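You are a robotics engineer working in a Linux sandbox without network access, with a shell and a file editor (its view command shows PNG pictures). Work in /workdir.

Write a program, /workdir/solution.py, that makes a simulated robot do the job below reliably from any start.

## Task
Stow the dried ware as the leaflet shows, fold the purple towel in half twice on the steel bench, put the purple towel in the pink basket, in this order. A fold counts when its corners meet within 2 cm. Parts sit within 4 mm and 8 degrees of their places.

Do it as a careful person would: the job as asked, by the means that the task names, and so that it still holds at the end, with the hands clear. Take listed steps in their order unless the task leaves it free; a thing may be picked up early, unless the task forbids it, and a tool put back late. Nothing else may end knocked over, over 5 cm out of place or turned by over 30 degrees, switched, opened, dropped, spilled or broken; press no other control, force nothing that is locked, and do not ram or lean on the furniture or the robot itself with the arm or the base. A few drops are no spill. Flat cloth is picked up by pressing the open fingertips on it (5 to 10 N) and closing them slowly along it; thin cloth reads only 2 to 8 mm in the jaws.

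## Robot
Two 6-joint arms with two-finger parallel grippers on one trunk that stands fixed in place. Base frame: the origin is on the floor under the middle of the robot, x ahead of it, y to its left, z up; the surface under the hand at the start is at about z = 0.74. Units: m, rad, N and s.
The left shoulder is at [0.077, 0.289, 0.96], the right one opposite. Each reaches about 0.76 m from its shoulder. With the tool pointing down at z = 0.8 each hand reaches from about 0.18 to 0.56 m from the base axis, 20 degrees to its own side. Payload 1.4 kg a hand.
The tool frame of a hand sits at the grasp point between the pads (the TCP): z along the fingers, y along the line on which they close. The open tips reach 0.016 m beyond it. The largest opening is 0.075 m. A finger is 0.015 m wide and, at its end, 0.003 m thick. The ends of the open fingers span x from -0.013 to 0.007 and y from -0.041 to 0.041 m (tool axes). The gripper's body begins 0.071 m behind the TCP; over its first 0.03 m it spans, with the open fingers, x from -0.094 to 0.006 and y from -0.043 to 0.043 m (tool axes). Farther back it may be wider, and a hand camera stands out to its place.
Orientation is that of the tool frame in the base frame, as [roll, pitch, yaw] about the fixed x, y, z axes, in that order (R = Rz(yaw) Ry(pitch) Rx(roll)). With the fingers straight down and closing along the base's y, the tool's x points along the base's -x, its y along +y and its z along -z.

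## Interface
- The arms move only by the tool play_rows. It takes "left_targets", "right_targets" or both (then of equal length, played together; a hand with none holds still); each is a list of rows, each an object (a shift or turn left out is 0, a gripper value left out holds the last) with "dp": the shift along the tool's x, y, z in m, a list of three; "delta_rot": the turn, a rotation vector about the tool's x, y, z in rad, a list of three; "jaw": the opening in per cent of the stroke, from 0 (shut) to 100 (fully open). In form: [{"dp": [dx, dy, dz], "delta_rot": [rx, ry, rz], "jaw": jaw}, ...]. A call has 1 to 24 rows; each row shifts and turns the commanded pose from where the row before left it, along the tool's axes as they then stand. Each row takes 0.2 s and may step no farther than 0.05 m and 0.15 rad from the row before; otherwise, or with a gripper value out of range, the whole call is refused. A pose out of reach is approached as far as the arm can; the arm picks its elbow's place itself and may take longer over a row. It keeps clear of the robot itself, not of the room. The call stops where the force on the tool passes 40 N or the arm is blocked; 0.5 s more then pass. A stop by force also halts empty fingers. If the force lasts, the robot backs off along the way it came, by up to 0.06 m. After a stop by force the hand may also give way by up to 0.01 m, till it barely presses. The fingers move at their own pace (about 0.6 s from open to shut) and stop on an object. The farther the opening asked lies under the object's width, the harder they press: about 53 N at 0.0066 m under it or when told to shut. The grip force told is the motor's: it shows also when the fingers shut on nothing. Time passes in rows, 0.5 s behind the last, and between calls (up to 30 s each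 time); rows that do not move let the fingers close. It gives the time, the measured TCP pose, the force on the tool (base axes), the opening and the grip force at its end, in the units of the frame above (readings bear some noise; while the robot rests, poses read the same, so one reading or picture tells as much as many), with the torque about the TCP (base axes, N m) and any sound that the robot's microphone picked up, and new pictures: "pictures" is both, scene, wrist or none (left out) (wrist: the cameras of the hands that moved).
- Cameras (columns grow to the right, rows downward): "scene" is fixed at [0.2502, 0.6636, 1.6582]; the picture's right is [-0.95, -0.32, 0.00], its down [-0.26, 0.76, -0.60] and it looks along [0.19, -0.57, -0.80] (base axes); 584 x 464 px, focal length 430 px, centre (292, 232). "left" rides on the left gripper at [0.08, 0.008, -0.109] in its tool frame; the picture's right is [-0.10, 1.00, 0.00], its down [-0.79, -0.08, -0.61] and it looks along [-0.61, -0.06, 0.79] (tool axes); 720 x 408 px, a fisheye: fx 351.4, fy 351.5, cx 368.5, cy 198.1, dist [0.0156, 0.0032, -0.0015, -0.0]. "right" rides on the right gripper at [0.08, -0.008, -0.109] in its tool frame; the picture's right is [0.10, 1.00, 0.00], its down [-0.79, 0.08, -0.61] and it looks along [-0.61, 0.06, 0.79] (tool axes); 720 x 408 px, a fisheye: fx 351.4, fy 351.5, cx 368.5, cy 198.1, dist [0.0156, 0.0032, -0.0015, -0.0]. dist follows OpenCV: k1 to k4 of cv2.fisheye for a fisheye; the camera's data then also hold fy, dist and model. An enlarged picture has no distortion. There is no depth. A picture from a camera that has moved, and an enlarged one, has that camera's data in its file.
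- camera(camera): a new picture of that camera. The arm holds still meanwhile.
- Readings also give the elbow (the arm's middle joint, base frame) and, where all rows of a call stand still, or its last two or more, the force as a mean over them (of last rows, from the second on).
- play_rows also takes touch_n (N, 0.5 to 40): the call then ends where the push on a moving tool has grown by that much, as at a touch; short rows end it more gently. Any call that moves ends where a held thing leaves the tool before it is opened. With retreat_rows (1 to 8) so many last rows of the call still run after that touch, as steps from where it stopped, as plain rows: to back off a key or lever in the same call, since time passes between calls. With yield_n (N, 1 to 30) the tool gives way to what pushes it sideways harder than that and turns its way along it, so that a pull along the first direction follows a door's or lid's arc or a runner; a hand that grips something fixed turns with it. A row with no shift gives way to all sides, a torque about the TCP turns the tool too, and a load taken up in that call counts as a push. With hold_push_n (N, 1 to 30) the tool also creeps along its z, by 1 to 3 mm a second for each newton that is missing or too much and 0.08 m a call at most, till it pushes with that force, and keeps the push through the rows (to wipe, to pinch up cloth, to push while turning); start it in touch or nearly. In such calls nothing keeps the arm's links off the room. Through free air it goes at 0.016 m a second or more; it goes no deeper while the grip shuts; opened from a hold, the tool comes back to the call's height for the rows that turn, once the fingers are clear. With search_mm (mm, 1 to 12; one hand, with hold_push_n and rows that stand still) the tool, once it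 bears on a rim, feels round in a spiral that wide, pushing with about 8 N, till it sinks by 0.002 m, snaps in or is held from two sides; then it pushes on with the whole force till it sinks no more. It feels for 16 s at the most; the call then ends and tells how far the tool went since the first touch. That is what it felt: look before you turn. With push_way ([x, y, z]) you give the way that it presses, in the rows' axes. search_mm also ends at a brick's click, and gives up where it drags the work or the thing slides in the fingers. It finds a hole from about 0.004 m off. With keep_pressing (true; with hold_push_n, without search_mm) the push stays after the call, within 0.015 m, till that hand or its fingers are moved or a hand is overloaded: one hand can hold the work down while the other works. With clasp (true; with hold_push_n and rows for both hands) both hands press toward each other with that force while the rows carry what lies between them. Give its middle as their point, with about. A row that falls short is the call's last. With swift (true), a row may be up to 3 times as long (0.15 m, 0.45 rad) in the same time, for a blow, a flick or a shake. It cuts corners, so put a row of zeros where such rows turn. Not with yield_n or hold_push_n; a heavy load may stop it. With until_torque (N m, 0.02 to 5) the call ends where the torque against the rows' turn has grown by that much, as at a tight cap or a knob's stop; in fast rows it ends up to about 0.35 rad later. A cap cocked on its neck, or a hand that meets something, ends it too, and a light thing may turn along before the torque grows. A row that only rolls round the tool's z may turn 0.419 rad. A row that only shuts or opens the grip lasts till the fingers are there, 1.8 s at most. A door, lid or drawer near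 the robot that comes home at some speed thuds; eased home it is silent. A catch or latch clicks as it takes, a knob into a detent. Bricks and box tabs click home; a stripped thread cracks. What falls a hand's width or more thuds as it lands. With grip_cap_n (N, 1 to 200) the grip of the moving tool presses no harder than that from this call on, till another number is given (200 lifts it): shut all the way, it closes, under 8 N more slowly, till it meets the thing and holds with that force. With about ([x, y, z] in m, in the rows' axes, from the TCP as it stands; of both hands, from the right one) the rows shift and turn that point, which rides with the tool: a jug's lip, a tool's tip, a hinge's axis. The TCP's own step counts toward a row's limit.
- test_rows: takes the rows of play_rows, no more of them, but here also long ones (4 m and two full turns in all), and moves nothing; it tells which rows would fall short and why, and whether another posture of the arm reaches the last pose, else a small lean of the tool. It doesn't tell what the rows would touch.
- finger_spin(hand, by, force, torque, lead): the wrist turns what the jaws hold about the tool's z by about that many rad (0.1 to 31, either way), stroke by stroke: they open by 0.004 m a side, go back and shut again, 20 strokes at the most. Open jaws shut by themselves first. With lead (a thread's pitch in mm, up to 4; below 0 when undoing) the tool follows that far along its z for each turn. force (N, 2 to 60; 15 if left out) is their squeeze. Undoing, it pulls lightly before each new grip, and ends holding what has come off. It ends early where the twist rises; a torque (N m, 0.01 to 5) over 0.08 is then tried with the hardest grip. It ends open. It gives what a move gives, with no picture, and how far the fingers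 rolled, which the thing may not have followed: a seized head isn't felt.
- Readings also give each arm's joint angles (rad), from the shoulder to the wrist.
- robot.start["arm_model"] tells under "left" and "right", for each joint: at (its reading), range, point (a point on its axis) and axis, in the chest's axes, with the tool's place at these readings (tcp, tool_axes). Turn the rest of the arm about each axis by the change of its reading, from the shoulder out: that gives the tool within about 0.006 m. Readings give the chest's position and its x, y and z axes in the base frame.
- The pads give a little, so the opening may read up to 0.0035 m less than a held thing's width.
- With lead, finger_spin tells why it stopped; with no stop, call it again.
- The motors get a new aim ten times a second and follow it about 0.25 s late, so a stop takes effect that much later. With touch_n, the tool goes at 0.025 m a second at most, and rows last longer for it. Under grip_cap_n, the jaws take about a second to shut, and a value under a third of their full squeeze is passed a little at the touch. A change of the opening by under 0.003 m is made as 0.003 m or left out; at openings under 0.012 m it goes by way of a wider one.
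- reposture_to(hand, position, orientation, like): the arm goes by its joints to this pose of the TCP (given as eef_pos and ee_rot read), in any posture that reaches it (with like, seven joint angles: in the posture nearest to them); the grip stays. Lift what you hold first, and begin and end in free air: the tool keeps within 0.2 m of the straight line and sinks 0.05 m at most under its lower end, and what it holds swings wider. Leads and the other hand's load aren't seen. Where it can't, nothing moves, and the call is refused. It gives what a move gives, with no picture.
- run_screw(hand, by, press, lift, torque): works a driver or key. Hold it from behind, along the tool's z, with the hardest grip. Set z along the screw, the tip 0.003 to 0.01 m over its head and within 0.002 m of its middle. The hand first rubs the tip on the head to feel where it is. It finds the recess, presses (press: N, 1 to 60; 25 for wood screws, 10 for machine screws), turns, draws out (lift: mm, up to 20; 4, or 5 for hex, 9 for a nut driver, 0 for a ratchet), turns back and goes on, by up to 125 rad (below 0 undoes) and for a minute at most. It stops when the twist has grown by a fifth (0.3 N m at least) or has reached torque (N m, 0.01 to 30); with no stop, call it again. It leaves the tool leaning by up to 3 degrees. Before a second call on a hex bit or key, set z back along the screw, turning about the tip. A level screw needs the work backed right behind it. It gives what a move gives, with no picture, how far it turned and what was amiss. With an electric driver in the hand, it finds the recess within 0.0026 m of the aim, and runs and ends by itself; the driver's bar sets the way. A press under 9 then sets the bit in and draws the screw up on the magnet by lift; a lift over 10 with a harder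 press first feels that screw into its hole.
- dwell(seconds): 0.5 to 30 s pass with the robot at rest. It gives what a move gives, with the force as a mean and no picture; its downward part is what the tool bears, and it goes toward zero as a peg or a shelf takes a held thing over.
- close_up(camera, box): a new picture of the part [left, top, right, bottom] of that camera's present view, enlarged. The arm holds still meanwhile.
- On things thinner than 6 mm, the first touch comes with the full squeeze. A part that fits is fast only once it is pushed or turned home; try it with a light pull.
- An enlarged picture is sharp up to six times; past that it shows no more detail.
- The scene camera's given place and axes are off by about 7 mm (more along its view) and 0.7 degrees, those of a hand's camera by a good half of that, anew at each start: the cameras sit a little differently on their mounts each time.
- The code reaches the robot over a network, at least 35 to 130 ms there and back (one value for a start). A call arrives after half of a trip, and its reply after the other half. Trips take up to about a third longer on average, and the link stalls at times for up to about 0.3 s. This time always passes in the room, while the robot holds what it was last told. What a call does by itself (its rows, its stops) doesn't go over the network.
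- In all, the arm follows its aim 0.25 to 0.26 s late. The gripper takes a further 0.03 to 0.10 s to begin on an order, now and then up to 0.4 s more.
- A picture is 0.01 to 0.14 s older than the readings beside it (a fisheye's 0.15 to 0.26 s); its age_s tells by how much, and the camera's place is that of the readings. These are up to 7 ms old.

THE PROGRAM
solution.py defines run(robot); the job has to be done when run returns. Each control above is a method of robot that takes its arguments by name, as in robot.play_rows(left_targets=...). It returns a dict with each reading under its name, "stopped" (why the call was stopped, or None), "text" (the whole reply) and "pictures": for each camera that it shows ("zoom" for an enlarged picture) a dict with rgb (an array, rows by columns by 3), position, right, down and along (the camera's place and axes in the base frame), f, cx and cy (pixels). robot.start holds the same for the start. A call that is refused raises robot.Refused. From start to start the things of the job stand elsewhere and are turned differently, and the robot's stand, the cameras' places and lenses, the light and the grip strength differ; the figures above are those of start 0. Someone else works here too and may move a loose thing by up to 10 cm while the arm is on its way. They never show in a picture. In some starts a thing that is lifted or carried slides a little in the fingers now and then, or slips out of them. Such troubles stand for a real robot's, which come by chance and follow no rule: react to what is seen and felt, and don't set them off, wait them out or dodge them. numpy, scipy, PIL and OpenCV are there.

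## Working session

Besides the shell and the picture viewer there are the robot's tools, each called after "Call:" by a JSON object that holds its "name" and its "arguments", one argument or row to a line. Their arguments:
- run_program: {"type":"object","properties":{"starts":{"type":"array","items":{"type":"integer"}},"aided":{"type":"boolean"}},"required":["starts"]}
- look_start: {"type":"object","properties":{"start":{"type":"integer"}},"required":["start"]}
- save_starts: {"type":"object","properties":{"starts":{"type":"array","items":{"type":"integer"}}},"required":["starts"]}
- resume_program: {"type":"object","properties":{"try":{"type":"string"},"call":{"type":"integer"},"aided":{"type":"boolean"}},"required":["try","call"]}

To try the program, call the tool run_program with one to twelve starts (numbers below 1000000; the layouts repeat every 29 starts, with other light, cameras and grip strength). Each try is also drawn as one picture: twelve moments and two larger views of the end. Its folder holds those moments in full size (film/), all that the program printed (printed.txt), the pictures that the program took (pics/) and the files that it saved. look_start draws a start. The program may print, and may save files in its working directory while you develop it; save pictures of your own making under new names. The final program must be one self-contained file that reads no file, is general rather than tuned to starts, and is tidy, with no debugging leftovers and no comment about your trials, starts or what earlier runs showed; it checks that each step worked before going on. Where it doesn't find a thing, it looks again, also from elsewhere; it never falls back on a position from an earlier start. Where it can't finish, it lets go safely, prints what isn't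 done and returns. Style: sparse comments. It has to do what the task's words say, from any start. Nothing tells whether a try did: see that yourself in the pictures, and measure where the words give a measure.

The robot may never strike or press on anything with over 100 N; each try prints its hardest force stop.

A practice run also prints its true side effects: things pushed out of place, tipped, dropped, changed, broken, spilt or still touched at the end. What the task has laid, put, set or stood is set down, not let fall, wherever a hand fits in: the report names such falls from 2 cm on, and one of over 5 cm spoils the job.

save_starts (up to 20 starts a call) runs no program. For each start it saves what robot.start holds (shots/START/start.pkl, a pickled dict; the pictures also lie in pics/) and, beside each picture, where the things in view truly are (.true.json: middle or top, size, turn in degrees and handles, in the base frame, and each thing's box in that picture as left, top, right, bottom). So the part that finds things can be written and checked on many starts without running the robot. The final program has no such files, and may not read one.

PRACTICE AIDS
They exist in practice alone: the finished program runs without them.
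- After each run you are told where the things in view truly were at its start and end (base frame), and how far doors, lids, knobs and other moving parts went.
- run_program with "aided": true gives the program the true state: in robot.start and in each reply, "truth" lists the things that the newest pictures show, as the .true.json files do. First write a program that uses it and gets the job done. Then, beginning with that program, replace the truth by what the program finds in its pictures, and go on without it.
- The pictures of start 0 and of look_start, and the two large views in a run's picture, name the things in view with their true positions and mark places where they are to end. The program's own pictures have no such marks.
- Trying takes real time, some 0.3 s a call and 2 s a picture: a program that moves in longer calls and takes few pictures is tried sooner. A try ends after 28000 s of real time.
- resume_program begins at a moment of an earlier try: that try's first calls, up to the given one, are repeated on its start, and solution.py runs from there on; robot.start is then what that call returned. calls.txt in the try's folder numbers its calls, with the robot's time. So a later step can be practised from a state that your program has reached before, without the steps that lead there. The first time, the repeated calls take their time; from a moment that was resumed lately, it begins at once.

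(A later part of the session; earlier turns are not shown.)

```bash
cd /workdir && sed -n 140,443p src/c_sight.py; cat src/g_shape.py
```

```text
        return self.p + self.R @ vec(*local)


def tints(rgb):
    """Red and blue against green, as logarithms, less the camera's cast, which the grey things show."""
    r, g, b = np.moveaxis(np.log(cv2.GaussianBlur(rgb, (0, 0), 1).astype(np.float32) + 4), -1, 0)
    red, blue = r - g, b - g
    grey = (g > 3.7) & (np.maximum(r, b) < 5.5) & (abs(red - blue) < 0.55) & (abs(red + blue) < 0.3)
    return [tint - np.median(np.r_[tint[grey], 0]) for tint in (red, blue)]


def purple(rgb):
    """Where the towel shows; seen at a slant, it has a pale sheen."""
    red, blue = tints(rgb)
    deep = ndimage.binary_opening((red > 0.18) & (blue > 0.42) & (blue > red + 0.1), np.ones((3, 3)))
    pale = ndimage.binary_closing((red > 0.03) & (red + blue > 0.28) & (blue > red - 0.12), np.ones((5, 5)))
    return ndimage.binary_dilation(deep, iterations=20, mask=ndimage.binary_erosion(pale, np.ones((5, 5)), border_value=1))


def pink(rgb):
    red, blue = tints(rgb)
    return ndimage.binary_opening((red > 0.28) & (red > blue + 0.1) & (blue > -0.04) & (rgb[..., 0] > 35), np.ones((3, 3)))


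def grid(*ranges):
    """All mixes of up to six ranges (half width, step) as rows of shift and turn."""
    axes = [np.arange(-round(r[0] / r[1]), round(r[0] / r[1]) + 1) * r[1] if r else [0.0] for r in ranges]
    return np.stack(np.meshgrid(*axes, *[[0.0]] * (6 - len(axes)), indexing="ij"), -1).reshape(-1, 6)


def twists(p, R=np.eye(3)):
    """Velocity at the origin and spin for shifts along, and turns about, the axes R at p."""
    return np.block([[R, np.cross(p, R.T).T], [np.zeros((3, 3)), R]])


class View(Camera):
    """A hand's picture; x is the slack in the arm's joints when it was taken."""

    SLACK = np.radians([0.12, 0.1, 0.12, 0.2, 0.15, 0.15])

    def __init__(self, data, arm):
        super().__init__(data)
        self.arm, self.q, self.gap = arm, arm.q, arm.gap
        self.load = arm.chain.load(self.q, arm.burden)
        self.x, self.mean, self.spread = np.zeros(6), np.zeros(6), self.SLACK
        self.zoom = self.f[0] / 351
        self.grain = max(1.0, self.zoom / 2)
        self.image = cv2.GaussianBlur(self.rgb.astype(np.float32), (0, 0), 0.7 * self.grain)
        self.marks, self.maps = {}, {}
        self.update()
        self.mask()

    def update(self):
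        arm = self.arm
        frames = arm.chain.frames(self.q + arm.bent(self.load, self.x))
        t, R = frames[-1]
        self.hand = p, R = arm.placed(t + R @ Chain.TCP_AT, R @ Chain.TCP_AXES)
        mp, mR = arm.camera_in_hand()
        self.p, self.R = p + R @ mp, R @ mR
        points, axes = arm.placed(np.array([t + r @ c for (t, r), c in zip(frames, Chain.AXIS_AT)]),
                                  np.array([r @ a for (_, r), a in zip(frames, arm.chain.axes)]).T)
        joints = np.r_[np.cross(points, axes.T).T, axes]
        self.twists = np.c_[joints, twists(arm.foot + arm.x[6:9])[:, :5], twists(self.p, R),
                            joints[:, 1:4] * self.load[1:4], joints]

    def mask(self, margin=4):
        """Works out which pixels the gripper leaves clear."""
        clear = np.ones(self.rgb.shape[:2], np.uint8)
        for hull in [(FINGER_HULL + vec(0, self.gap / 2, 0)) * (1, s, 1) for s in (1, -1)] + [PALM_HULL]:
            points = np.concatenate([(hull[:, None] * t + hull * (1 - t)).reshape(-1, 3) for t in (0.25, 0.5, 1)])
            pixels = self.project(self.hand[0] + points @ self.hand[1].T).clip(-5000, 5000)
            cv2.fillConvexPoly(clear, cv2.convexHull(pixels.astype(np.int32)), 0)
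        if self.dist is not None:
            rows, columns = np.indices(clear.shape)
            clear[np.hypot(columns - self.centre[0], rows - self.centre[1]) > 385] = 0
        self.room = cv2.distanceTransform(np.pad(clear, 1), cv2.DIST_L2, 3)[1:-1, 1:-1] / self.zoom - margin

    def shed(self):
        """Frees the picture; the traced edges stay."""
        self.data = self.rgb = self.image = self.room = self.maps = None

    def frame_of(self, thing):
        return self.hand if thing.kind is FINGERS else (thing.p, thing.R)

    def edges(self, thing, rows):
        """Where outline rows lie in the room, as this camera sees them."""
        p, R = self.frame_of(thing)
        P, T = p + rows[:, :3] @ R.T, rows[:, 3:6] @ R.T
        return P + rows[:, 9:] * unit(np.cross(P - self.p, T)), T

    def hidden(self, P, things):
        out = np.zeros(len(P), bool)
        for thing in things:
            eye, local = (self.p - thing.p) @ thing.R, (P - thing.p) @ thing.R
            for radius, z in thing.kind.discs:
                t = (z - eye[2]) / np.minimum(local[:, 2] - eye[2], -1e-6)
                out |= (t > 0) & (t < 1) & (np.linalg.norm((eye + t[:, None] * (local - eye))[:, :2], axis=1) < radius + 0.003)
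        return out

    def edge_map(self, sense, tolerance):
        """At half size and for 16 directions: how clear an edge of this sense lies within tolerance."""
        key = (*sense, tolerance)
        if key not in self.maps:
            small = cv2.GaussianBlur(cv2.resize(self.image, None, fx=0.5, fy=0.5, interpolation=cv2.INTER_AREA),
                                     (0, 0), 0.5 * self.grain)
            level = cv2.blur(small, (5, 5)) + 15
            slope = (cv2.Sobel(small, -1, 1, 0) + 1j * cv2.Sobel(small, -1, 0, 1)) / (8 * level)
            g = slope @ sense.astype(np.float32) if sense.any() else np.sqrt((slope ** 2).mean(-1))
            strength = np.abs(g) ** 2 / (np.abs(g) ** 2 + 0.035 ** 2)
            size = 1 + 2 * round(tolerance * self.zoom / 2)
            disc = cv2.getStructuringElement(cv2.MORPH_ELLIPSE, (size, size))
            layers = []
            for a in np.arange(16) * np.pi / 8:
                c = np.cos(np.angle(g) - a)
                layers.append(cv2.dilate((255 * strength * (c.clip(0) if sense.any() else c) ** 12).astype(np.uint8), disc))
            self.maps[key] = np.array(layers)
        return self.maps[key]

    def tried(self, thing, rows, trials):
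        """Pixels and directions of outline rows for each trial (shift, turn) of a thing."""
        P, T = self.edges(thing, rows)
        R = Rotation.from_rotvec(trials[:, 3:] @ thing.axes.T).as_matrix().transpose(0, 2, 1)
        moved = thing.pivot + trials[:, None, :3] @ thing.axes.T + (P - thing.pivot) @ R
        u = self.project(moved)
        return u, unit(self.project(moved + 1e-4 * T @ R) - u)

    def sharpness(self, thing, rows, trials):
        """For each trial: how steeply the picture changes across the outline, from 0 to 1."""
        if "slopes" not in self.maps:
            level = np.log(self.image + 15) * self.grain / 8
            self.maps["slopes"] = cv2.Sobel(level, -1, 1, 0), cv2.Sobel(level, -1, 0, 1)
        u, t = self.tried(thing, rows, trials)
        g = sample(self.maps["slopes"][1], u) * t[..., :1] - sample(self.maps["slopes"][0], u) * t[..., 1:]
        m = np.where(rows[:, 6:9].any(1), (g * rows[:, 6:9]).sum(-1).clip(0), np.sqrt((g ** 2).mean(-1)))
        return (m / (m + 0.04)).mean(1)

    def polish(self, thing, others=(), first=1500):
        """Searches a thing's spread for the sharpest fit of its fine outline; gives how far that fit stands out."""
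        chance, spread = np.random.default_rng(0), thing.spread
        for count in (first, *[250] * 9):
            rows = self.visible(thing, others, thing.kind.detail)
            if len(rows) < 0.17 * len(thing.kind.detail):
                return 0.0
            trials = np.r_[np.zeros((1, 6)), chance.normal(size=(count, 6)) * spread]
            score = np.concatenate([self.sharpness(thing, rows, part) for part in np.array_split(trials, count // 800 + 1)])
            best = (300 * score - (((thing.x + trials - thing.mean) / thing.spread) ** 2).sum(1) / 2).argmax()
            thing.x = thing.x + trials[best]
            spread = spread * (0.4 if count == first else 0.7)
        around = chance.normal(size=(100, 6)) * (0.008, 0.008, 0.008, 0, 0, 0)
        return score[best] - np.median(self.sharpness(thing, rows, around))

    def votes(self, thing, trials, tolerance=3, most=48, least=0.4):
        """For each trial (shift, turn) of a thing: the share of its outline that lies on edges."""
        rows = thing.outline[::int(np.ceil(len(thing.outline) / most))]
        out = []
        for part in np.array_split(trials, len(trials) // 2000 + 1):
            u, t = self.tried(thing, rows, part)
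            way = np.round(np.arctan2(t[..., 0], -t[..., 1]) * 8 / np.pi).astype(int) % 16
            x, y = np.moveaxis(u.clip(0, self.size - 1).astype(int), -1, 0)
            seen = self.sees(u) & ((self.room[y, x] > 0) | (thing.kind is FINGERS))
            score = np.zeros(seen.shape)
            for sense in np.unique(rows[:, 6:9], axis=0):
                k = (rows[:, 6:9] == sense).all(1)
                score[:, k] = self.edge_map(sense, tolerance)[way[:, k], y[:, k] // 2, x[:, k] // 2] / 255
            out.append((score * seen).sum(1) / np.maximum(seen.sum(1) + 0.08 * len(rows), least * len(rows)))
        return np.concatenate(out)

    def visible(self, thing, others=(), rows=None):
        """The rows of a thing's outline that this picture can show."""
        rows = thing.outline if rows is None else rows
        P, _ = self.edges(thing, rows)
        u = self.project(P)
        seen = self.sees(u, 4)
        if thing.kind is not FINGERS:
            seen &= (sample(self.room, u) > 0) & ~self.hidden(P, [o for o in others if o is not thing])
            for radius, z in thing.kind.discs[:1]:
                eye, local = (self.p - thing.p) @ thing.R, rows[:, :3]
                cross = eye + (z - eye[2]) / np.minimum(local[:, 2:] - eye[2], -1e-6) * (local - eye)
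                seen &= (local[:, 2] > z - 0.01) | (np.linalg.norm(cross[:, :2], axis=1) < radius - 0.012)
        return rows[seen]

    def profiles(self, thing, reach, others=()):
        """Edge strength across each visible outline point, at half-pixel steps out to reach."""
        rows = self.visible(thing, others)
        P, T = self.edges(thing, rows)
        u = self.project(P)
        t = unit(self.project(P + 1e-4 * T) - u)
        n = t[:, ::-1] * (-1, 1)
        half = int(np.ceil(2 * reach * self.zoom / self.grain)) + 2
        steps = np.arange(-half, half + 1) * 0.5 * self.grain
        along = vec(-2, -1, 0, 1, 2)[:, None] * self.grain
        shades = sample(self.image, u[:, None, None] + steps[:, None, None] * n[:, None, None]
                        + along * t[:, None, None]).mean(2)
        slope = (shades[:, 2:] - shades[:, :-2]) / (ndimage.uniform_filter1d(shades, 17, axis=1)[:, 1:-1] + 15)
        sense = rows[:, None, 6:9]
        score = np.where(sense.any(-1), (slope * sense).sum(-1), np.sqrt((slope ** 2).mean(-1)))
        return rows, u, n, steps[1:-1], score

    def trace(self, thing, reach, others=()):
        """The edges found near a thing's outline, and how many were looked for."""
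        rows, u, n, steps, score = self.profiles(thing, reach, others)
        a, b, c = score[:, :-2], score[:, 1:-1], score[:, 2:]
        worth = np.where((b >= a) & (b > c) & (b > 0.018), b / (np.abs(b) + 0.15), 0)
        worth = worth * np.exp(-(steps[1:-1] / (reach * self.zoom)) ** 2)
        i, k = np.arange(len(u)), worth.argmax(1)
        a, b, c, found = a[i, k], b[i, k], c[i, k], worth[i, k] > 0
        offset = steps[k + 1] + 0.25 * self.grain * (a - c) / np.minimum(a - 2 * b + c, -1e-9)
        return (rows[found], (u + offset[:, None] * n)[found], n[found]), len(rows)

    def misfit(self, thing, marks):
        """Misfit of traced edges (fisheye pixels) and its change with the thing's motion."""
        rows, u, n = marks
        P, _ = self.edges(thing, rows)
        seen = self.project(P + np.r_[np.zeros((1, 3)), 1e-5 * np.eye(3)][:, None])
        across = ((seen - u) * n).sum(-1) / self.zoom
        g = (across[1:] - across[0]).T / 1e-5
        return across[0], np.c_[g, np.cross(P, g)]

    def normal_equations(self, thing, marks, scale):
        r, W = self.misfit(thing, marks)
        w = 1 / (1 + (r / scale) ** 2) ** 2 / (0.25 * max(scale, 1) ** 2) / (1 + len(r) / 12)
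        return W.T @ (W * w[:, None]), W.T @ (r * w)

    def fit(self, thing, reaches=(8, 4, 2, 2), others=()):
        """Fits one thing to this picture; gives the share of its visible outline that agrees, and that size."""
        for reach in reaches:
            marks, count = self.trace(thing, reach, others)
            for _ in range(2):
                A, b = self.normal_equations(thing, marks, 0.6 * reach)
                T = thing.twists * thing.spread
                thing.x -= thing.spread * np.linalg.solve(T.T @ A @ T + np.eye(6),
                                                          T.T @ b + (thing.x - thing.mean) / thing.spread)
        return self.agreement(thing, others)

    def agreement(self, thing, others=()):
        marks, count = self.trace(thing, 2, others)
        return (np.abs(self.misfit(thing, marks)[0]) < 1).sum() / max(count, 1), count / len(thing.outline)

    def spot(self, kind, around, span, spread, others=(), step=0.006, heights=None, turns=None, R=None, most=8):
        """Things of a kind within span of a place, each fitted to this picture: (agreement, thing), best first."""
        probe = Thing(kind, around, R)
        trials = grid((span, step), (span, step), heights, None, None, turns)
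        places = probe.p + trials[:, :3]
        trials = trials[(np.linalg.norm(places - self.p, axis=1) < 0.75) & self.sees(self.project(places), -80 * self.zoom)]
        if not len(trials):
            return []
        score, found = self.votes(probe, trials, 4, 32), []
        for _ in range(most):
            if score.max() < 0.3:
                break
            best = trials[score.argmax()]
            thing = Thing(kind, around, R, spread)
            thing.x, thing.mean = best.copy(), best * (1, 1, 0, 0, 0, 1)
            share, seen = self.fit(thing, others=others)
            share *= min(1, seen / 0.55)
            score[np.linalg.norm(trials[:, :2] - best[:2], axis=1) < (0.06 if share > 0.85 else 0.02)] = 0
            found.append((share, thing))
        found.sort(key=lambda f: -f[0])
        return [f for i, f in enumerate(found) if all(dist(f[1].p, g[1].p) > 0.03 for g in found[:i])]

    def align(self, things, others, doubt):
        """Turns the camera, by up to doubt (rad), till known things lie on their edges."""
        parts = []
        for thing in things:
            rows = self.visible(thing, others)
            P, T = self.edges(thing, rows)
            parts.append(np.c_[P - self.p, T, rows[:, 6:9], np.zeros(len(P))])
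        rows = np.concatenate(parts + [np.zeros((0, 10))])
        if len(rows) < 20:
            return
        whole = Thing(Kind("all", rows), self.p, spread=np.r_[[0.2 * doubt] * 3, [doubt] * 3])
        trials = grid(None, None, None, *[(doubt, 0.012)] * 3)
        score = self.votes(whole, trials, 4, 120, 0.8) * (1 - 0.05 * (trials ** 2).sum(1) / doubt ** 2)
        whole.x = trials[score.argmax()].copy()
        self.fit(whole, (8, 5, 3, 2) if doubt > 0.03 else (5, 3, 2))
        self.p, self.R = self.p - whole.R.T @ whole.x[:3], whole.R.T @ self.R


FINGERS = Kind("fingers", None)


def adjust(views, scales=(1.0, 1.0)):
    """Fits the arms' calibrations and the things' places to all traced edges at once."""
    blocks = list(dict.fromkeys([b for view in views for b in (view.arm, view, *view.marks)]))
    ends = np.cumsum([len(b.x) for b in blocks])
    index = {b: np.arange(end - len(b.x), end) for b, end in zip(blocks, ends)}
    for scale in scales:
        H = np.eye(ends[-1])
        g = np.concatenate([(b.x - b.mean) / b.spread for b in blocks])
        for view in views:
            view.update()
            for thing, marks in view.marks.items():
                A, b = view.normal_equations(thing, marks, scale)
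                T = np.c_[-view.twists, thing.twists] * np.r_[view.arm.spread, view.spread, thing.spread]
                if thing.kind is FINGERS:
                    T[:, :11] = T[:, 17:] = 0
                i = np.r_[index[view.arm], index[view], index[thing]]
                H[np.ix_(i, i)] += T.T @ A @ T
                g[i] += T.T @ b
        step = np.linalg.solve(H, g)
        for b in blocks:
            b.x = b.x - b.spread * step[index[b]]
    for view in views:
        view.update()


SIDE = 0.275
AHEAD, ASIDE = vec(1, 0, 0), vec(0, 1, 0)


def straight(points):
    """The middle of some points, the direction from the first to the last, and how far they stray from that line."""
    middle = points.mean(0)
    way = np.linalg.svd(points - middle, full_matrices=False)[2][0]
    return middle, way * np.sign(way @ (points[-1] - points[0])), np.abs(np.cross(points - middle, way)[:, 2]).max()


def crossing(a, way_a, b, way_b):
    return a + way_a * np.cross(b - a, way_b)[2] / (np.cross(way_a, way_b)[2] + 1e-12)


class Corner:
    """A corner of an outline, with the edges that leave it clockwise and anticlockwise."""

    def __init__(self, shape, index):
        (a, self.back, stray_a), (b, self.forth, stray_b) = (
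            straight(shape.outline.take(index + s * np.arange(5, 29), 0, mode="wrap")) for s in (-1, 1))
        self.index, self.p = index, crossing(a, self.back, b, self.forth)
        self.angle = np.degrees(np.arccos(np.clip(self.back @ self.forth, -1, 1)))
        self.blunt = np.linalg.norm(shape.outline - self.p, axis=1).min()
        self.stray = max(stray_a, stray_b)
        self.raised = (np.linalg.norm(shape.disputed - self.p, axis=1) < 0.025).sum() * Shape.CELL ** 2 / 0.05
        self.doubt = abs(self.angle - 90) / 40 + (self.blunt + self.stray + self.raised) / 0.012


class Shape:
    """The patch of a colour on a level: what some pictures show in that colour, and none in another."""

    CELL, HALF = 0.001, 300

    def __init__(self, views, around, colour=purple, z=BENCH + 0.003):
        self.origin = at(around, z) - self.HALF * self.CELL * vec(1, 1, 0)
        cells = self.places(np.dstack(np.indices((2 * self.HALF,) * 2)))
        yes, no = np.zeros((2, *cells.shape[:2]), bool)
        for view in views:
            u = view.project(cells)
            seen = view.sees(u) & (sample(view.room, u) > 0)
            coloured = sample(colour(view.rgb).astype(np.float32), u) > 0.5
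            yes, no = yes | (seen & coloured), no | (seen & ~coloured)
        patch = cv2.morphologyEx((yes & ~no).astype(np.uint8), cv2.MORPH_CLOSE, np.ones((3, 3)))
        outline = max(cv2.findContours(patch, cv2.RETR_EXTERNAL, cv2.CHAIN_APPROX_NONE)[0], key=cv2.contourArea, default=None)
        self.area = 0.0 if outline is None else cv2.contourArea(outline) * self.CELL ** 2
        if self.area < 0.001:
            raise Again("it is not in view")
        filled = cv2.drawContours(np.zeros_like(patch), [outline], 0, 1, -1)
        self.middle = self.places(np.argwhere(filled).mean(0))
        self.disputed = self.places(np.argwhere(yes & no & (filled == 0)))
        outline = ndimage.gaussian_filter1d(outline[:, 0, ::-1].astype(float), 1.5, axis=0, mode="wrap")
        length = np.r_[0, np.linalg.norm(np.diff(outline, axis=0), axis=1).cumsum()]
        outline = np.c_[[np.interp(np.arange(0, length[-1]), length, v) for v in outline.T]].T
        self.sure = ndimage.maximum_filter(no, 5)[tuple(outline.round().astype(int).T)]
        self.outline = self.places(outline)

    def places(self, cells):
        return self.origin + self.CELL * cells @ np.eye(3)[:2]

    def corners(self):
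        """The outline's outward corners, anticlockwise."""
        before, after = (unit(np.roll(self.outline, 22 * s, 0) - np.roll(self.outline, 3 * s, 0)) for s in (1, -1))
        bend = np.arctan2(np.cross(after, before)[:, 2], -(before * after).sum(1))
        peaks = (bend > 0.8) & (bend == ndimage.maximum_filter1d(bend, 31, mode="wrap"))
        peaks &= ndimage.minimum_filter1d(self.sure, 45, mode="wrap")
        return [Corner(self, i) for i in np.flatnonzero(peaks)]

    def box(self):
        """The middle, axes and sides (the longer first) of the least rectangle around it."""
        middle, sides, angle = cv2.minAreaRect(self.outline[:, :2].astype(np.float32))
        return at(middle, BENCH), about(UP, angle + 90 * (sides[0] < sides[1])), np.sort(sides)[::-1]
```

```bash
cd /workdir && cat t85.py; cat t83.py; cat t79.py; cat t84.py; cat strip.py
```

```text
import pickle,sys
from off import *
S=pickle.load(open('runs/088_start170/shots.pkl','rb'))
F=[s for s in S if s and s[0]['tag']=='final']
ims=[]
for s in F:
    for v in s:
        im=cv2.imdecode(v['data']['rgb'],1); m=purple(im); o=im[...,::-1].copy()
        c=cv2.findContours(m.astype(np.uint8),cv2.RETR_LIST,cv2.CHAIN_APPROX_NONE)[0]; cv2.drawContours(o,c,-1,(0,255,0),1); ims.append(np.ascontiguousarray(o[::-1,::-1]))
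cv2.imwrite('v/a.png',mont(ims,2,.7))
import glob,re,sys,numpy as np
for n in sys.argv[1:]:
  for d in sorted(glob.glob('runs/%s_*'%n)):
    if not glob.glob(d+'/log.txt'): continue
    L=open(d+'/log.txt').read().split('\n'); out=[]
    for i,l in enumerate(L):
        if l.startswith('   nudge '):
            b=next(x for x in L[i::-1] if 'measure' in x); a=next(x for x in L[i:] if 'measure' in x)
            f=lambda x:re.findall(r'([BSL])\((-?\d+) (-?\d+) (-?\d+)\|(\d+)',x)[-1]
            back=list(map(float,l.split('[')[1].split(']')[0].split()))
            B,A=f(b),f(a); g=lambda x:float(x[1])*back[0]+float(x[2])*back[1]
            out.append('%s%s %s%s t%s %.0f>%.0f'%(B[0],B[3],l.split()[1][0],'P' if back[0]>0 else 'p',l.split()[-1][:2],g(B),g(A)))
    if out: print(d[14:],' | '.join(out))
import pickle,sys,numpy as np,glob,re
from off import *
for d in sorted(glob.glob('runs/08[578]_*')):
    try: start,calls=pickle.load(open(d+'/tape.pkl','rb'))
    except Exception: continue
    for c in calls: tru(c[2])
    out=[]
    for i,(n,k,rep) in enumerate(calls):
        if n=='camera' and calls[i-1][0]=='play_rows':
            kk=calls[i-1][1]; side='left' if 'left_targets' in kk else 'right'
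            if len(kk[side+'_targets'])<9 or calls[i-1][2][side+'_finger_gap']>.008: continue
            B=re.findall(r'([BSL])\((-?\d+) (-?\d+) (-?\d+)\|(\d+)',tru(rep,2))
            if len(B)==2 and B[1][0]=='B' and int(B[1][3])-int(B[0][3])>25:
                R=Rotation.from_euler('xyz',calls[i-1][2][side+'_ee_rot']).as_matrix()
                out.append('%s%d/t%s'%(side[0],int(B[1][3])-int(B[0][3])-53,B[1][4]))
    print(d[5:8],d[14:],*out)
import glob,re,sys,numpy as np,collections
D=collections.defaultdict(list)
for d in sorted(glob.glob('runs/08[3578]_*')):
    if not glob.glob(d+'/log.txt'): continue
    L=open(d+'/log.txt').read().split('\n')
    for i,l in enumerate(L):
        m=re.match(r'plan bowl (\w+) \((\d+), (-?1), (-?\d+)',l)
        if m:
            H=[]
            for x in L[i+1:i+10]:
                if x.startswith('plan') or 'AGAIN' in x: break
                if 'yawerr' in x: H.append((float(x.split()[3]),float(x.split()[-1])*1e3))
            if len(H)==3: D[int(m[2])%22.5].append((H[0][0],H[2][0],H[2][1],int(m[3]),m[1][0]))
for k in sorted(D):
    A=np.array([x[:4] for x in D[k]])
    print(k,len(A),'first %.1f+-%.1f last %.1f+-%.1f gap %.1f+-%.1f'%(A[:,0].mean(),A[:,0].std(),A[:,1].mean(),A[:,1].std(),A[:,2].mean(),A[:,2].std()),' side+ %.1f side- %.1f'%(A[A[:,3]>0,1].mean(),A[A[:,3]<0,1].mean()))
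"builds the tidy solution from src/"
import glob,re,ast,sys
DEBUG=('log','tlog','keep','rel','trayerr','state','own')
src=''.join(open(f).read() for f in sorted(glob.glob('src/[a-h]_*.py')))
def dbg(n):
    if isinstance(n,ast.Expr) and isinstance(n.value,ast.Call) and getattr(n.value.func,'id','') in DEBUG: return True
    if isinstance(n,ast.If) and not n.orelse and all(map(dbg,n.body)): return True
    if isinstance(n,ast.Assign) and ast.unparse(n)=='self.views = views': return True
tree=ast.parse(src); drop=set(); keep=set()
for n in ast.walk(tree):
    if isinstance(n,ast.stmt) and dbg(n): drop|=set(range(n.lineno,n.end_lineno+1))
out='\n'.join(l for i,l in enumerate(src.split('\n'),1) if i not in drop)
out=out.replace('except Again as why:\n','except Again:\n')
class T(ast.NodeTransformer):
    def visit(s,n):
        if isinstance(n,ast.stmt) and dbg(n): return None
        if isinstance(n,ast.ExceptHandler) and getattr(n.type,'id','')=='Again' and n.name=='why': n.name=None
        return s.generic_visit(n)
assert ast.dump(T().visit(tree))==ast.dump(ast.parse(out))
out=re.sub(r'\n{4,}','\n\n\n',out)
open(sys.argv[1] if len(sys.argv)>1 else 'solution.py','w').write(out)
import builtins
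t=ast.parse(out); names={n.id for n in ast.walk(t) if isinstance(n,ast.Name) and isinstance(n.ctx,ast.Load)}
defs={n.id for n in ast.walk(t) if isinstance(n,ast.Name) and not isinstance(n.ctx,ast.Load)}|{n.name for n in ast.walk(t) if isinstance(n,(ast.FunctionDef,ast.ClassDef,ast.ExceptHandler))}|{n.arg for n in ast.walk(t) if isinstance(n,ast.arg)}|{a.asname or a.name for n in ast.walk(t) if isinstance(n,(ast.Import,ast.ImportFrom)) for a in n.names}
attrs={n.attr for n in ast.walk(t) if isinstance(n,ast.Attribute) and isinstance(n.ctx,ast.Load)}
print('undefined',names-defs-set(dir(builtins)),'unused',{d for d in defs-names-attrs if d and not d.startswith('_')},len(out.split('\n')),'lines, longest',max(map(len,out.split('\n'))))
import symtable
top=symtable.symtable(out,'s','exec'); G={s.get_name() for s in top.get_symbols() if s.is_assigned() or s.is_imported() or s.is_namespace()}|set(dir(builtins))
def walk(t):
    for s in t.get_symbols():
        if s.is_global() and s.is_referenced() and s.get_name() not in G: print('UNDEFINED',t.get_name(),s.get_name())

    for c in t.get_children(): walk(c)
walk(top)
```

```bash
cd /workdir && python3 t83.py 085 087 088; cat src/dev.py | sed -n 1,80p
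```

```text
143 L8 lp t40 2>2 | L8 lp t40 2>2 | L8 lp t40 2>2 | S12 rp t28 3>3 | B26 rp t34 3>1
144 L9 lp t28 3>3 | L9 lp t28 3>1 | S13 rp t37 6>5 | S13 rp t37 5>5 | S13 rp t37 5>5 | B68 lp t34 5>2 | B66 lp t31 2>2
145 L8 rP t28 3>-1 | S13 rp t28 3>3 | S13 rp t28 2>2 | B27 lp t28 2>0
146 S13 lP t28 4>-3 | S12 lp t28 3>1 | S12 lp t28 1>1
147 S13 rp t34 -0>-0
148 B26 lp t28 3>-0 | B63 lp t28 3>1
149 L8 rP t28 2>-2 | B26 lp t31 4>2
150 S13 rP t28 2>-6 | S12 rp t28 5>3 | S12 rp t28 4>4
151 S13 lp t28 1>1 | S13 lp t28 1>1 | S13 lp t28 0>0 | B17 lP t37 4>-1 | B65 lp t28 4>3 | B63 lp t28 3>2
152 S13 lP t34 4>-4 | S12 lp t28 4>3 | S12 lp t28 3>4
153 S13 rp t28 6>5 | S13 rp t28 4>4 | S13 lP t28 6>-3 | B27 lp t28 1>0
155 L8 rP t28 0>-0 | S13 rP t28 2>-3 | S12 rp t28 3>2 | B17 lP t37 7>-3 | B26 lp t28 6>-1
156 L8 lp t40 1>0 | S13 rp t28 5>1 | B17 rP t40 8>-4 | B26 lp t34 4>0 | B56 rp t34 10>2
157 S13 rp t28 2>2 | S13 lP t40 3>-2 | S12 lp t28 3>0
158 L8 lp t28 2>-1 | S12 rp t28 2>0 | B35 lp t43 4>2 | B46 lp t43 8>2
159 L8 lp t28 1>0 | S13 lP t37 5>-1 | S12 lp t28 2>2 | B17 rP t28 4>-2
160 S13 lP t28 6>-0 | S12 lp t28 1>1 | S12 lp t28 1>1 | B17 lP t28 4>2 | B17 lP t31 3>2
161 S13 lP t40 4>-3 | S12 lp t28 4>2 | B17 rP t28 2>-3 | B53 lp t40 4>2
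162 S14 lp t28 2>-1 | S12 rp t28 2>1 | B26 lp t28 3>-1
163 S13 lP t34 5>-2 | B28 lp t37 2>2 | B28 rP t31 2>-1 | B28 rp t28 2>1
164 S14 rp t28 2>0 | S13 rP t40 4>-3 | S12 lp t28 3>1 | S12 lp t28 3>2 | B17 rP t43 2>-2 | B26 lp t28 3>2 | B26 rp t28 3>1
165 S13 lP t37 4>-2 | S12 lp t28 3>1
166 S13 rP t43 3>-2 | S12 rp t28 3>3 | B65 lp t34 3>1
167 S13 rP t28 2>-2 | B26 lp t28 4>0
168 S16 rp t28 20>2 | S13 lp t28 2>-0 | B45 lp t28 3>1
169 S13 rP t40 2>-1 | S12 rp t28 2>1 | B65 lp t40 1>0
170 L9 rp t28 4>-0 | S13 lp t28 -2>-2 | S13 lP t40 3>1 | S13 rp t28 1>0 | S13 rP t37 -1>-4 | S13 rp t28 2>1 | B17 rP t40 -1>-2 | B31 lp t40 11>0 | B28 rp t31 3>1
171 L8 lp t40 2>2 | L8 lp t28 2>0 | S13 lP t34 2>-2 | S13 lp t28 3>1
172 S13 lP t34 3>-1 | S12 lp t28 2>2
173 L10 rp t37 6>-1 | S13 lP t31 3>-3 | S12 lp t28 4>1 | S12 rp t37 1>1 | B65 lP t43 8>8 | B65 lP t43 8>7 | B65 lP t43 7>7 | B65 lP t43 7>7 | B65 lP t43 7>5
174 S13 rp t28 5>4 | S12 lp t28 1>1 | S12 lP t37 2>1 | B48 lp t28 11>3 | B46 rp t28 3>2
175 L8 lp t28 3>-0 | S13 rP t40 3>-2 | B26 lp t28 4>-0
176 L8 rp t28 2>0 | S12 lp t28 1>1 | B26 lp t34 3>1
177 L10 rp t31 8>1 | S13 rP t43 3>-1 | B26 lp t28 3>-2
178 L8 rp t28 2>1 | S13 lP t31 5>2 | B26 rp t28 3>1

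import pickle, os, time
np.set_printoptions(precision=4,suppress=True,linewidth=200)
LOGF=open('log.txt','w')
def log(*a):
    print(*a,file=LOGF,flush=True)
def state(b,tag='',arms=None):
    for a in arms or b.arms:
        p,R=a.pose; g=a.goal()
        log('%6.1f'%b.reply['time_s'],tag,a.side[0],p,'err',np.round((p-g[0])*1000,1),np.round(np.degrees(turn_of(R@g[1].T)),1),'F',a.force,'gap',a.gap,b.reply[a.side+'_grip_force'],b.reply['stopped'] or '')
def things(rep,name): return [t for t in rep.get('truth',[]) if name in t['name']]
class Tape:
    "records every call, so that a run can be replayed offline"
    def __init__(s,robot): s.r=robot; s.start=robot.start; s.calls=[]; s.Refused=robot.Refused; s.truth={}
    def __getattr__(s,name):
        def f(**k):
            r=getattr(s.r,name)(**k); s.calls.append((name,k,dict(r,pictures={c:dict(p,rgb=None) for c,p in r.get('pictures',{}).items()}))); s.last=r
            if r.get('stopped'): log('   STOP',name,r['stopped'])
            return r
        return f
    def save(s): pickle.dump((s.start,s.calls),open('tape.pkl','wb'))
def szoom(robot,P,w):
    c=Camera(robot.start['pictures']['scene'])
    u,v=c.project(P); w=w*c.f[0]/np.linalg.norm(P-c.p); h=w*464/584
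    u=np.clip(u,w/2,584-w/2); v=np.clip(v,h/2,464-h/2)
    return robot.close_up(camera='scene',box=[int(u-w/2),int(v-h/2),int(u+w/2),int(v+h/2)])
def wzoom(room,view,P,w):
    u,v=view.project(P); h=min(w,400); u=np.clip(u,w/2,720-w/2); v=np.clip(v,h/2,408-h/2)
    return View(room.robot.close_up(camera=view.arm.side,box=[int(u-w/2),int(v-h/2),int(u+w/2),int(v+h/2)])['pictures']['zoom'],view.arm)
def report(room):
    for a in room.body.arms:
        log(a.side,'off',np.degrees(a.x[:6]).round(2),'foot',(a.x[6:9]*1e3).round(1),np.degrees(a.x[9:11]).round(2),'mount',(a.x[11:14]*1e3).round(1),np.degrees(a.x[14:17]).round(2),'sag',np.degrees(a.x[17:]).round(2))
    log(' '.join(v.arm.side[0]+':'+''.join(t.kind.name[0] for t in v.marks) for v in room.views))
    log([(t.kind.name,*np.round(t.p[:2]*1e3).astype(int).tolist()) for t in room.things])
STANDXY=[]
def tr(rep,kind,near):
    for t in things(rep,'stand'): STANDXY[:]=[vec(*t['centre'][:2],.74)+(0,.1247,0)]
    T=things(rep,{'bowl':'bowl','small basin':'small nest','large basin':'large nest'}[kind.name])
    if T and STANDXY:
        T=sorted(T,key=lambda t:np.linalg.norm(vec(*t['centre'])-near-(0,0,.2)) if dist(t['centre'],near)<.12 else 9)[:1]
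        log('   TRUE',[(np.round((vec(*t['centre'])-STANDXY[0])*1e3,1).tolist(),t['tilt']) for t in T])

def tru(rep,last=2):
    for t in things(rep,'stand'): STANDXY[:]=[vec(*t['centre'][:2],.74)+(0,.1247,0)]
    T=[t for t in rep.get('truth',[]) if ('bowl' in t['name'] or 'basin' in t['name']) and STANDXY and dist(t['centre'],STANDXY[0])<.03]
    T.sort(key=lambda t:t['centre'][2]+(-.02 if 'large' in t['name'] else -.01 if 'small' in t['name'] else 0))
    return ' '.join('%s(%.0f %.0f %.0f|%d,%.0f)'%(t['name'][0].upper(),*((vec(*t['centre'])-STANDXY[0])*1e3-(0,0,t['size'][2]*500)),t['tilt'],(t['yaw']+11.25)%22.5-11.25) for t in T[-last:])
def checkpoint(name,robot,obj):
    room=obj if isinstance(obj,Room) else obj.room; r=room.robot
    room.robot=room.body.robot=room.body.left.robot=room.body.right.robot=None
    for v in room.views: v.shed()
    import types,sys
    class P(pickle.Pickler):
        def persistent_id(s,o):
            if isinstance(o,(type,Kind)):
                for k,v in G.items():
                    if v is o: return k
    P(open(name+'.ck','wb')).dump(obj); log('checkpoint',name,len(robot.calls))
    room.robot=room.body.robot=room.body.left.robot=room.body.right.robot=r
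def restore(path,robot):
    class U(pickle.Unpickler):
        def persistent_load(s,k): return G[k]
    obj=U(open(path,'rb')).load(); room=obj if isinstance(obj,Room) else obj.room
    room.robot=room.body.robot=room.body.left.robot=room.body.right.robot=robot
    return obj
G=globals()
def lnear(rep,p):
    T=things(rep,'ladle'); return min(T,key=lambda t:np.linalg.norm(vec(*t['centre'])-p)) if T else None
def ltru(rep,p):
    t=lnear(rep,p); return t and '(%.0f %.0f %.0f) yaw %d tilt %d'%(*(vec(*t['centre'])*1e3),t['yaw'],t['tilt'])
LCENTRE=vec(.09,0,.009)
def lerr(rep,l):
    t=lnear(rep,l.point(*LCENTRE))
    return t and 'err%s yaw %d/%d tilt %d/%.0f'%(((l.point(*LCENTRE)-t['centre'])*1e3).round(0),t['yaw'],bearing(l.R[:,0]),t['tilt'],np.degrees(np.arccos((l.R@CUP_AXES)[2,2])))
def htru(rep):
    for t in things(rep,'stand'): STANDXY[:]=[vec(*t['centre'][:2],.74)+(0,.1247,0)]
    return ' '.join('(%.0f %.0f %.0f|%d,%d)'%(*((vec(*t['centre'])-STANDXY[0])*1e3),t['yaw'],t['tilt']) for t in things(rep,'ladle') if t['centre'][2]>.82)
def variant(tag):
    i=0
    while True:
```

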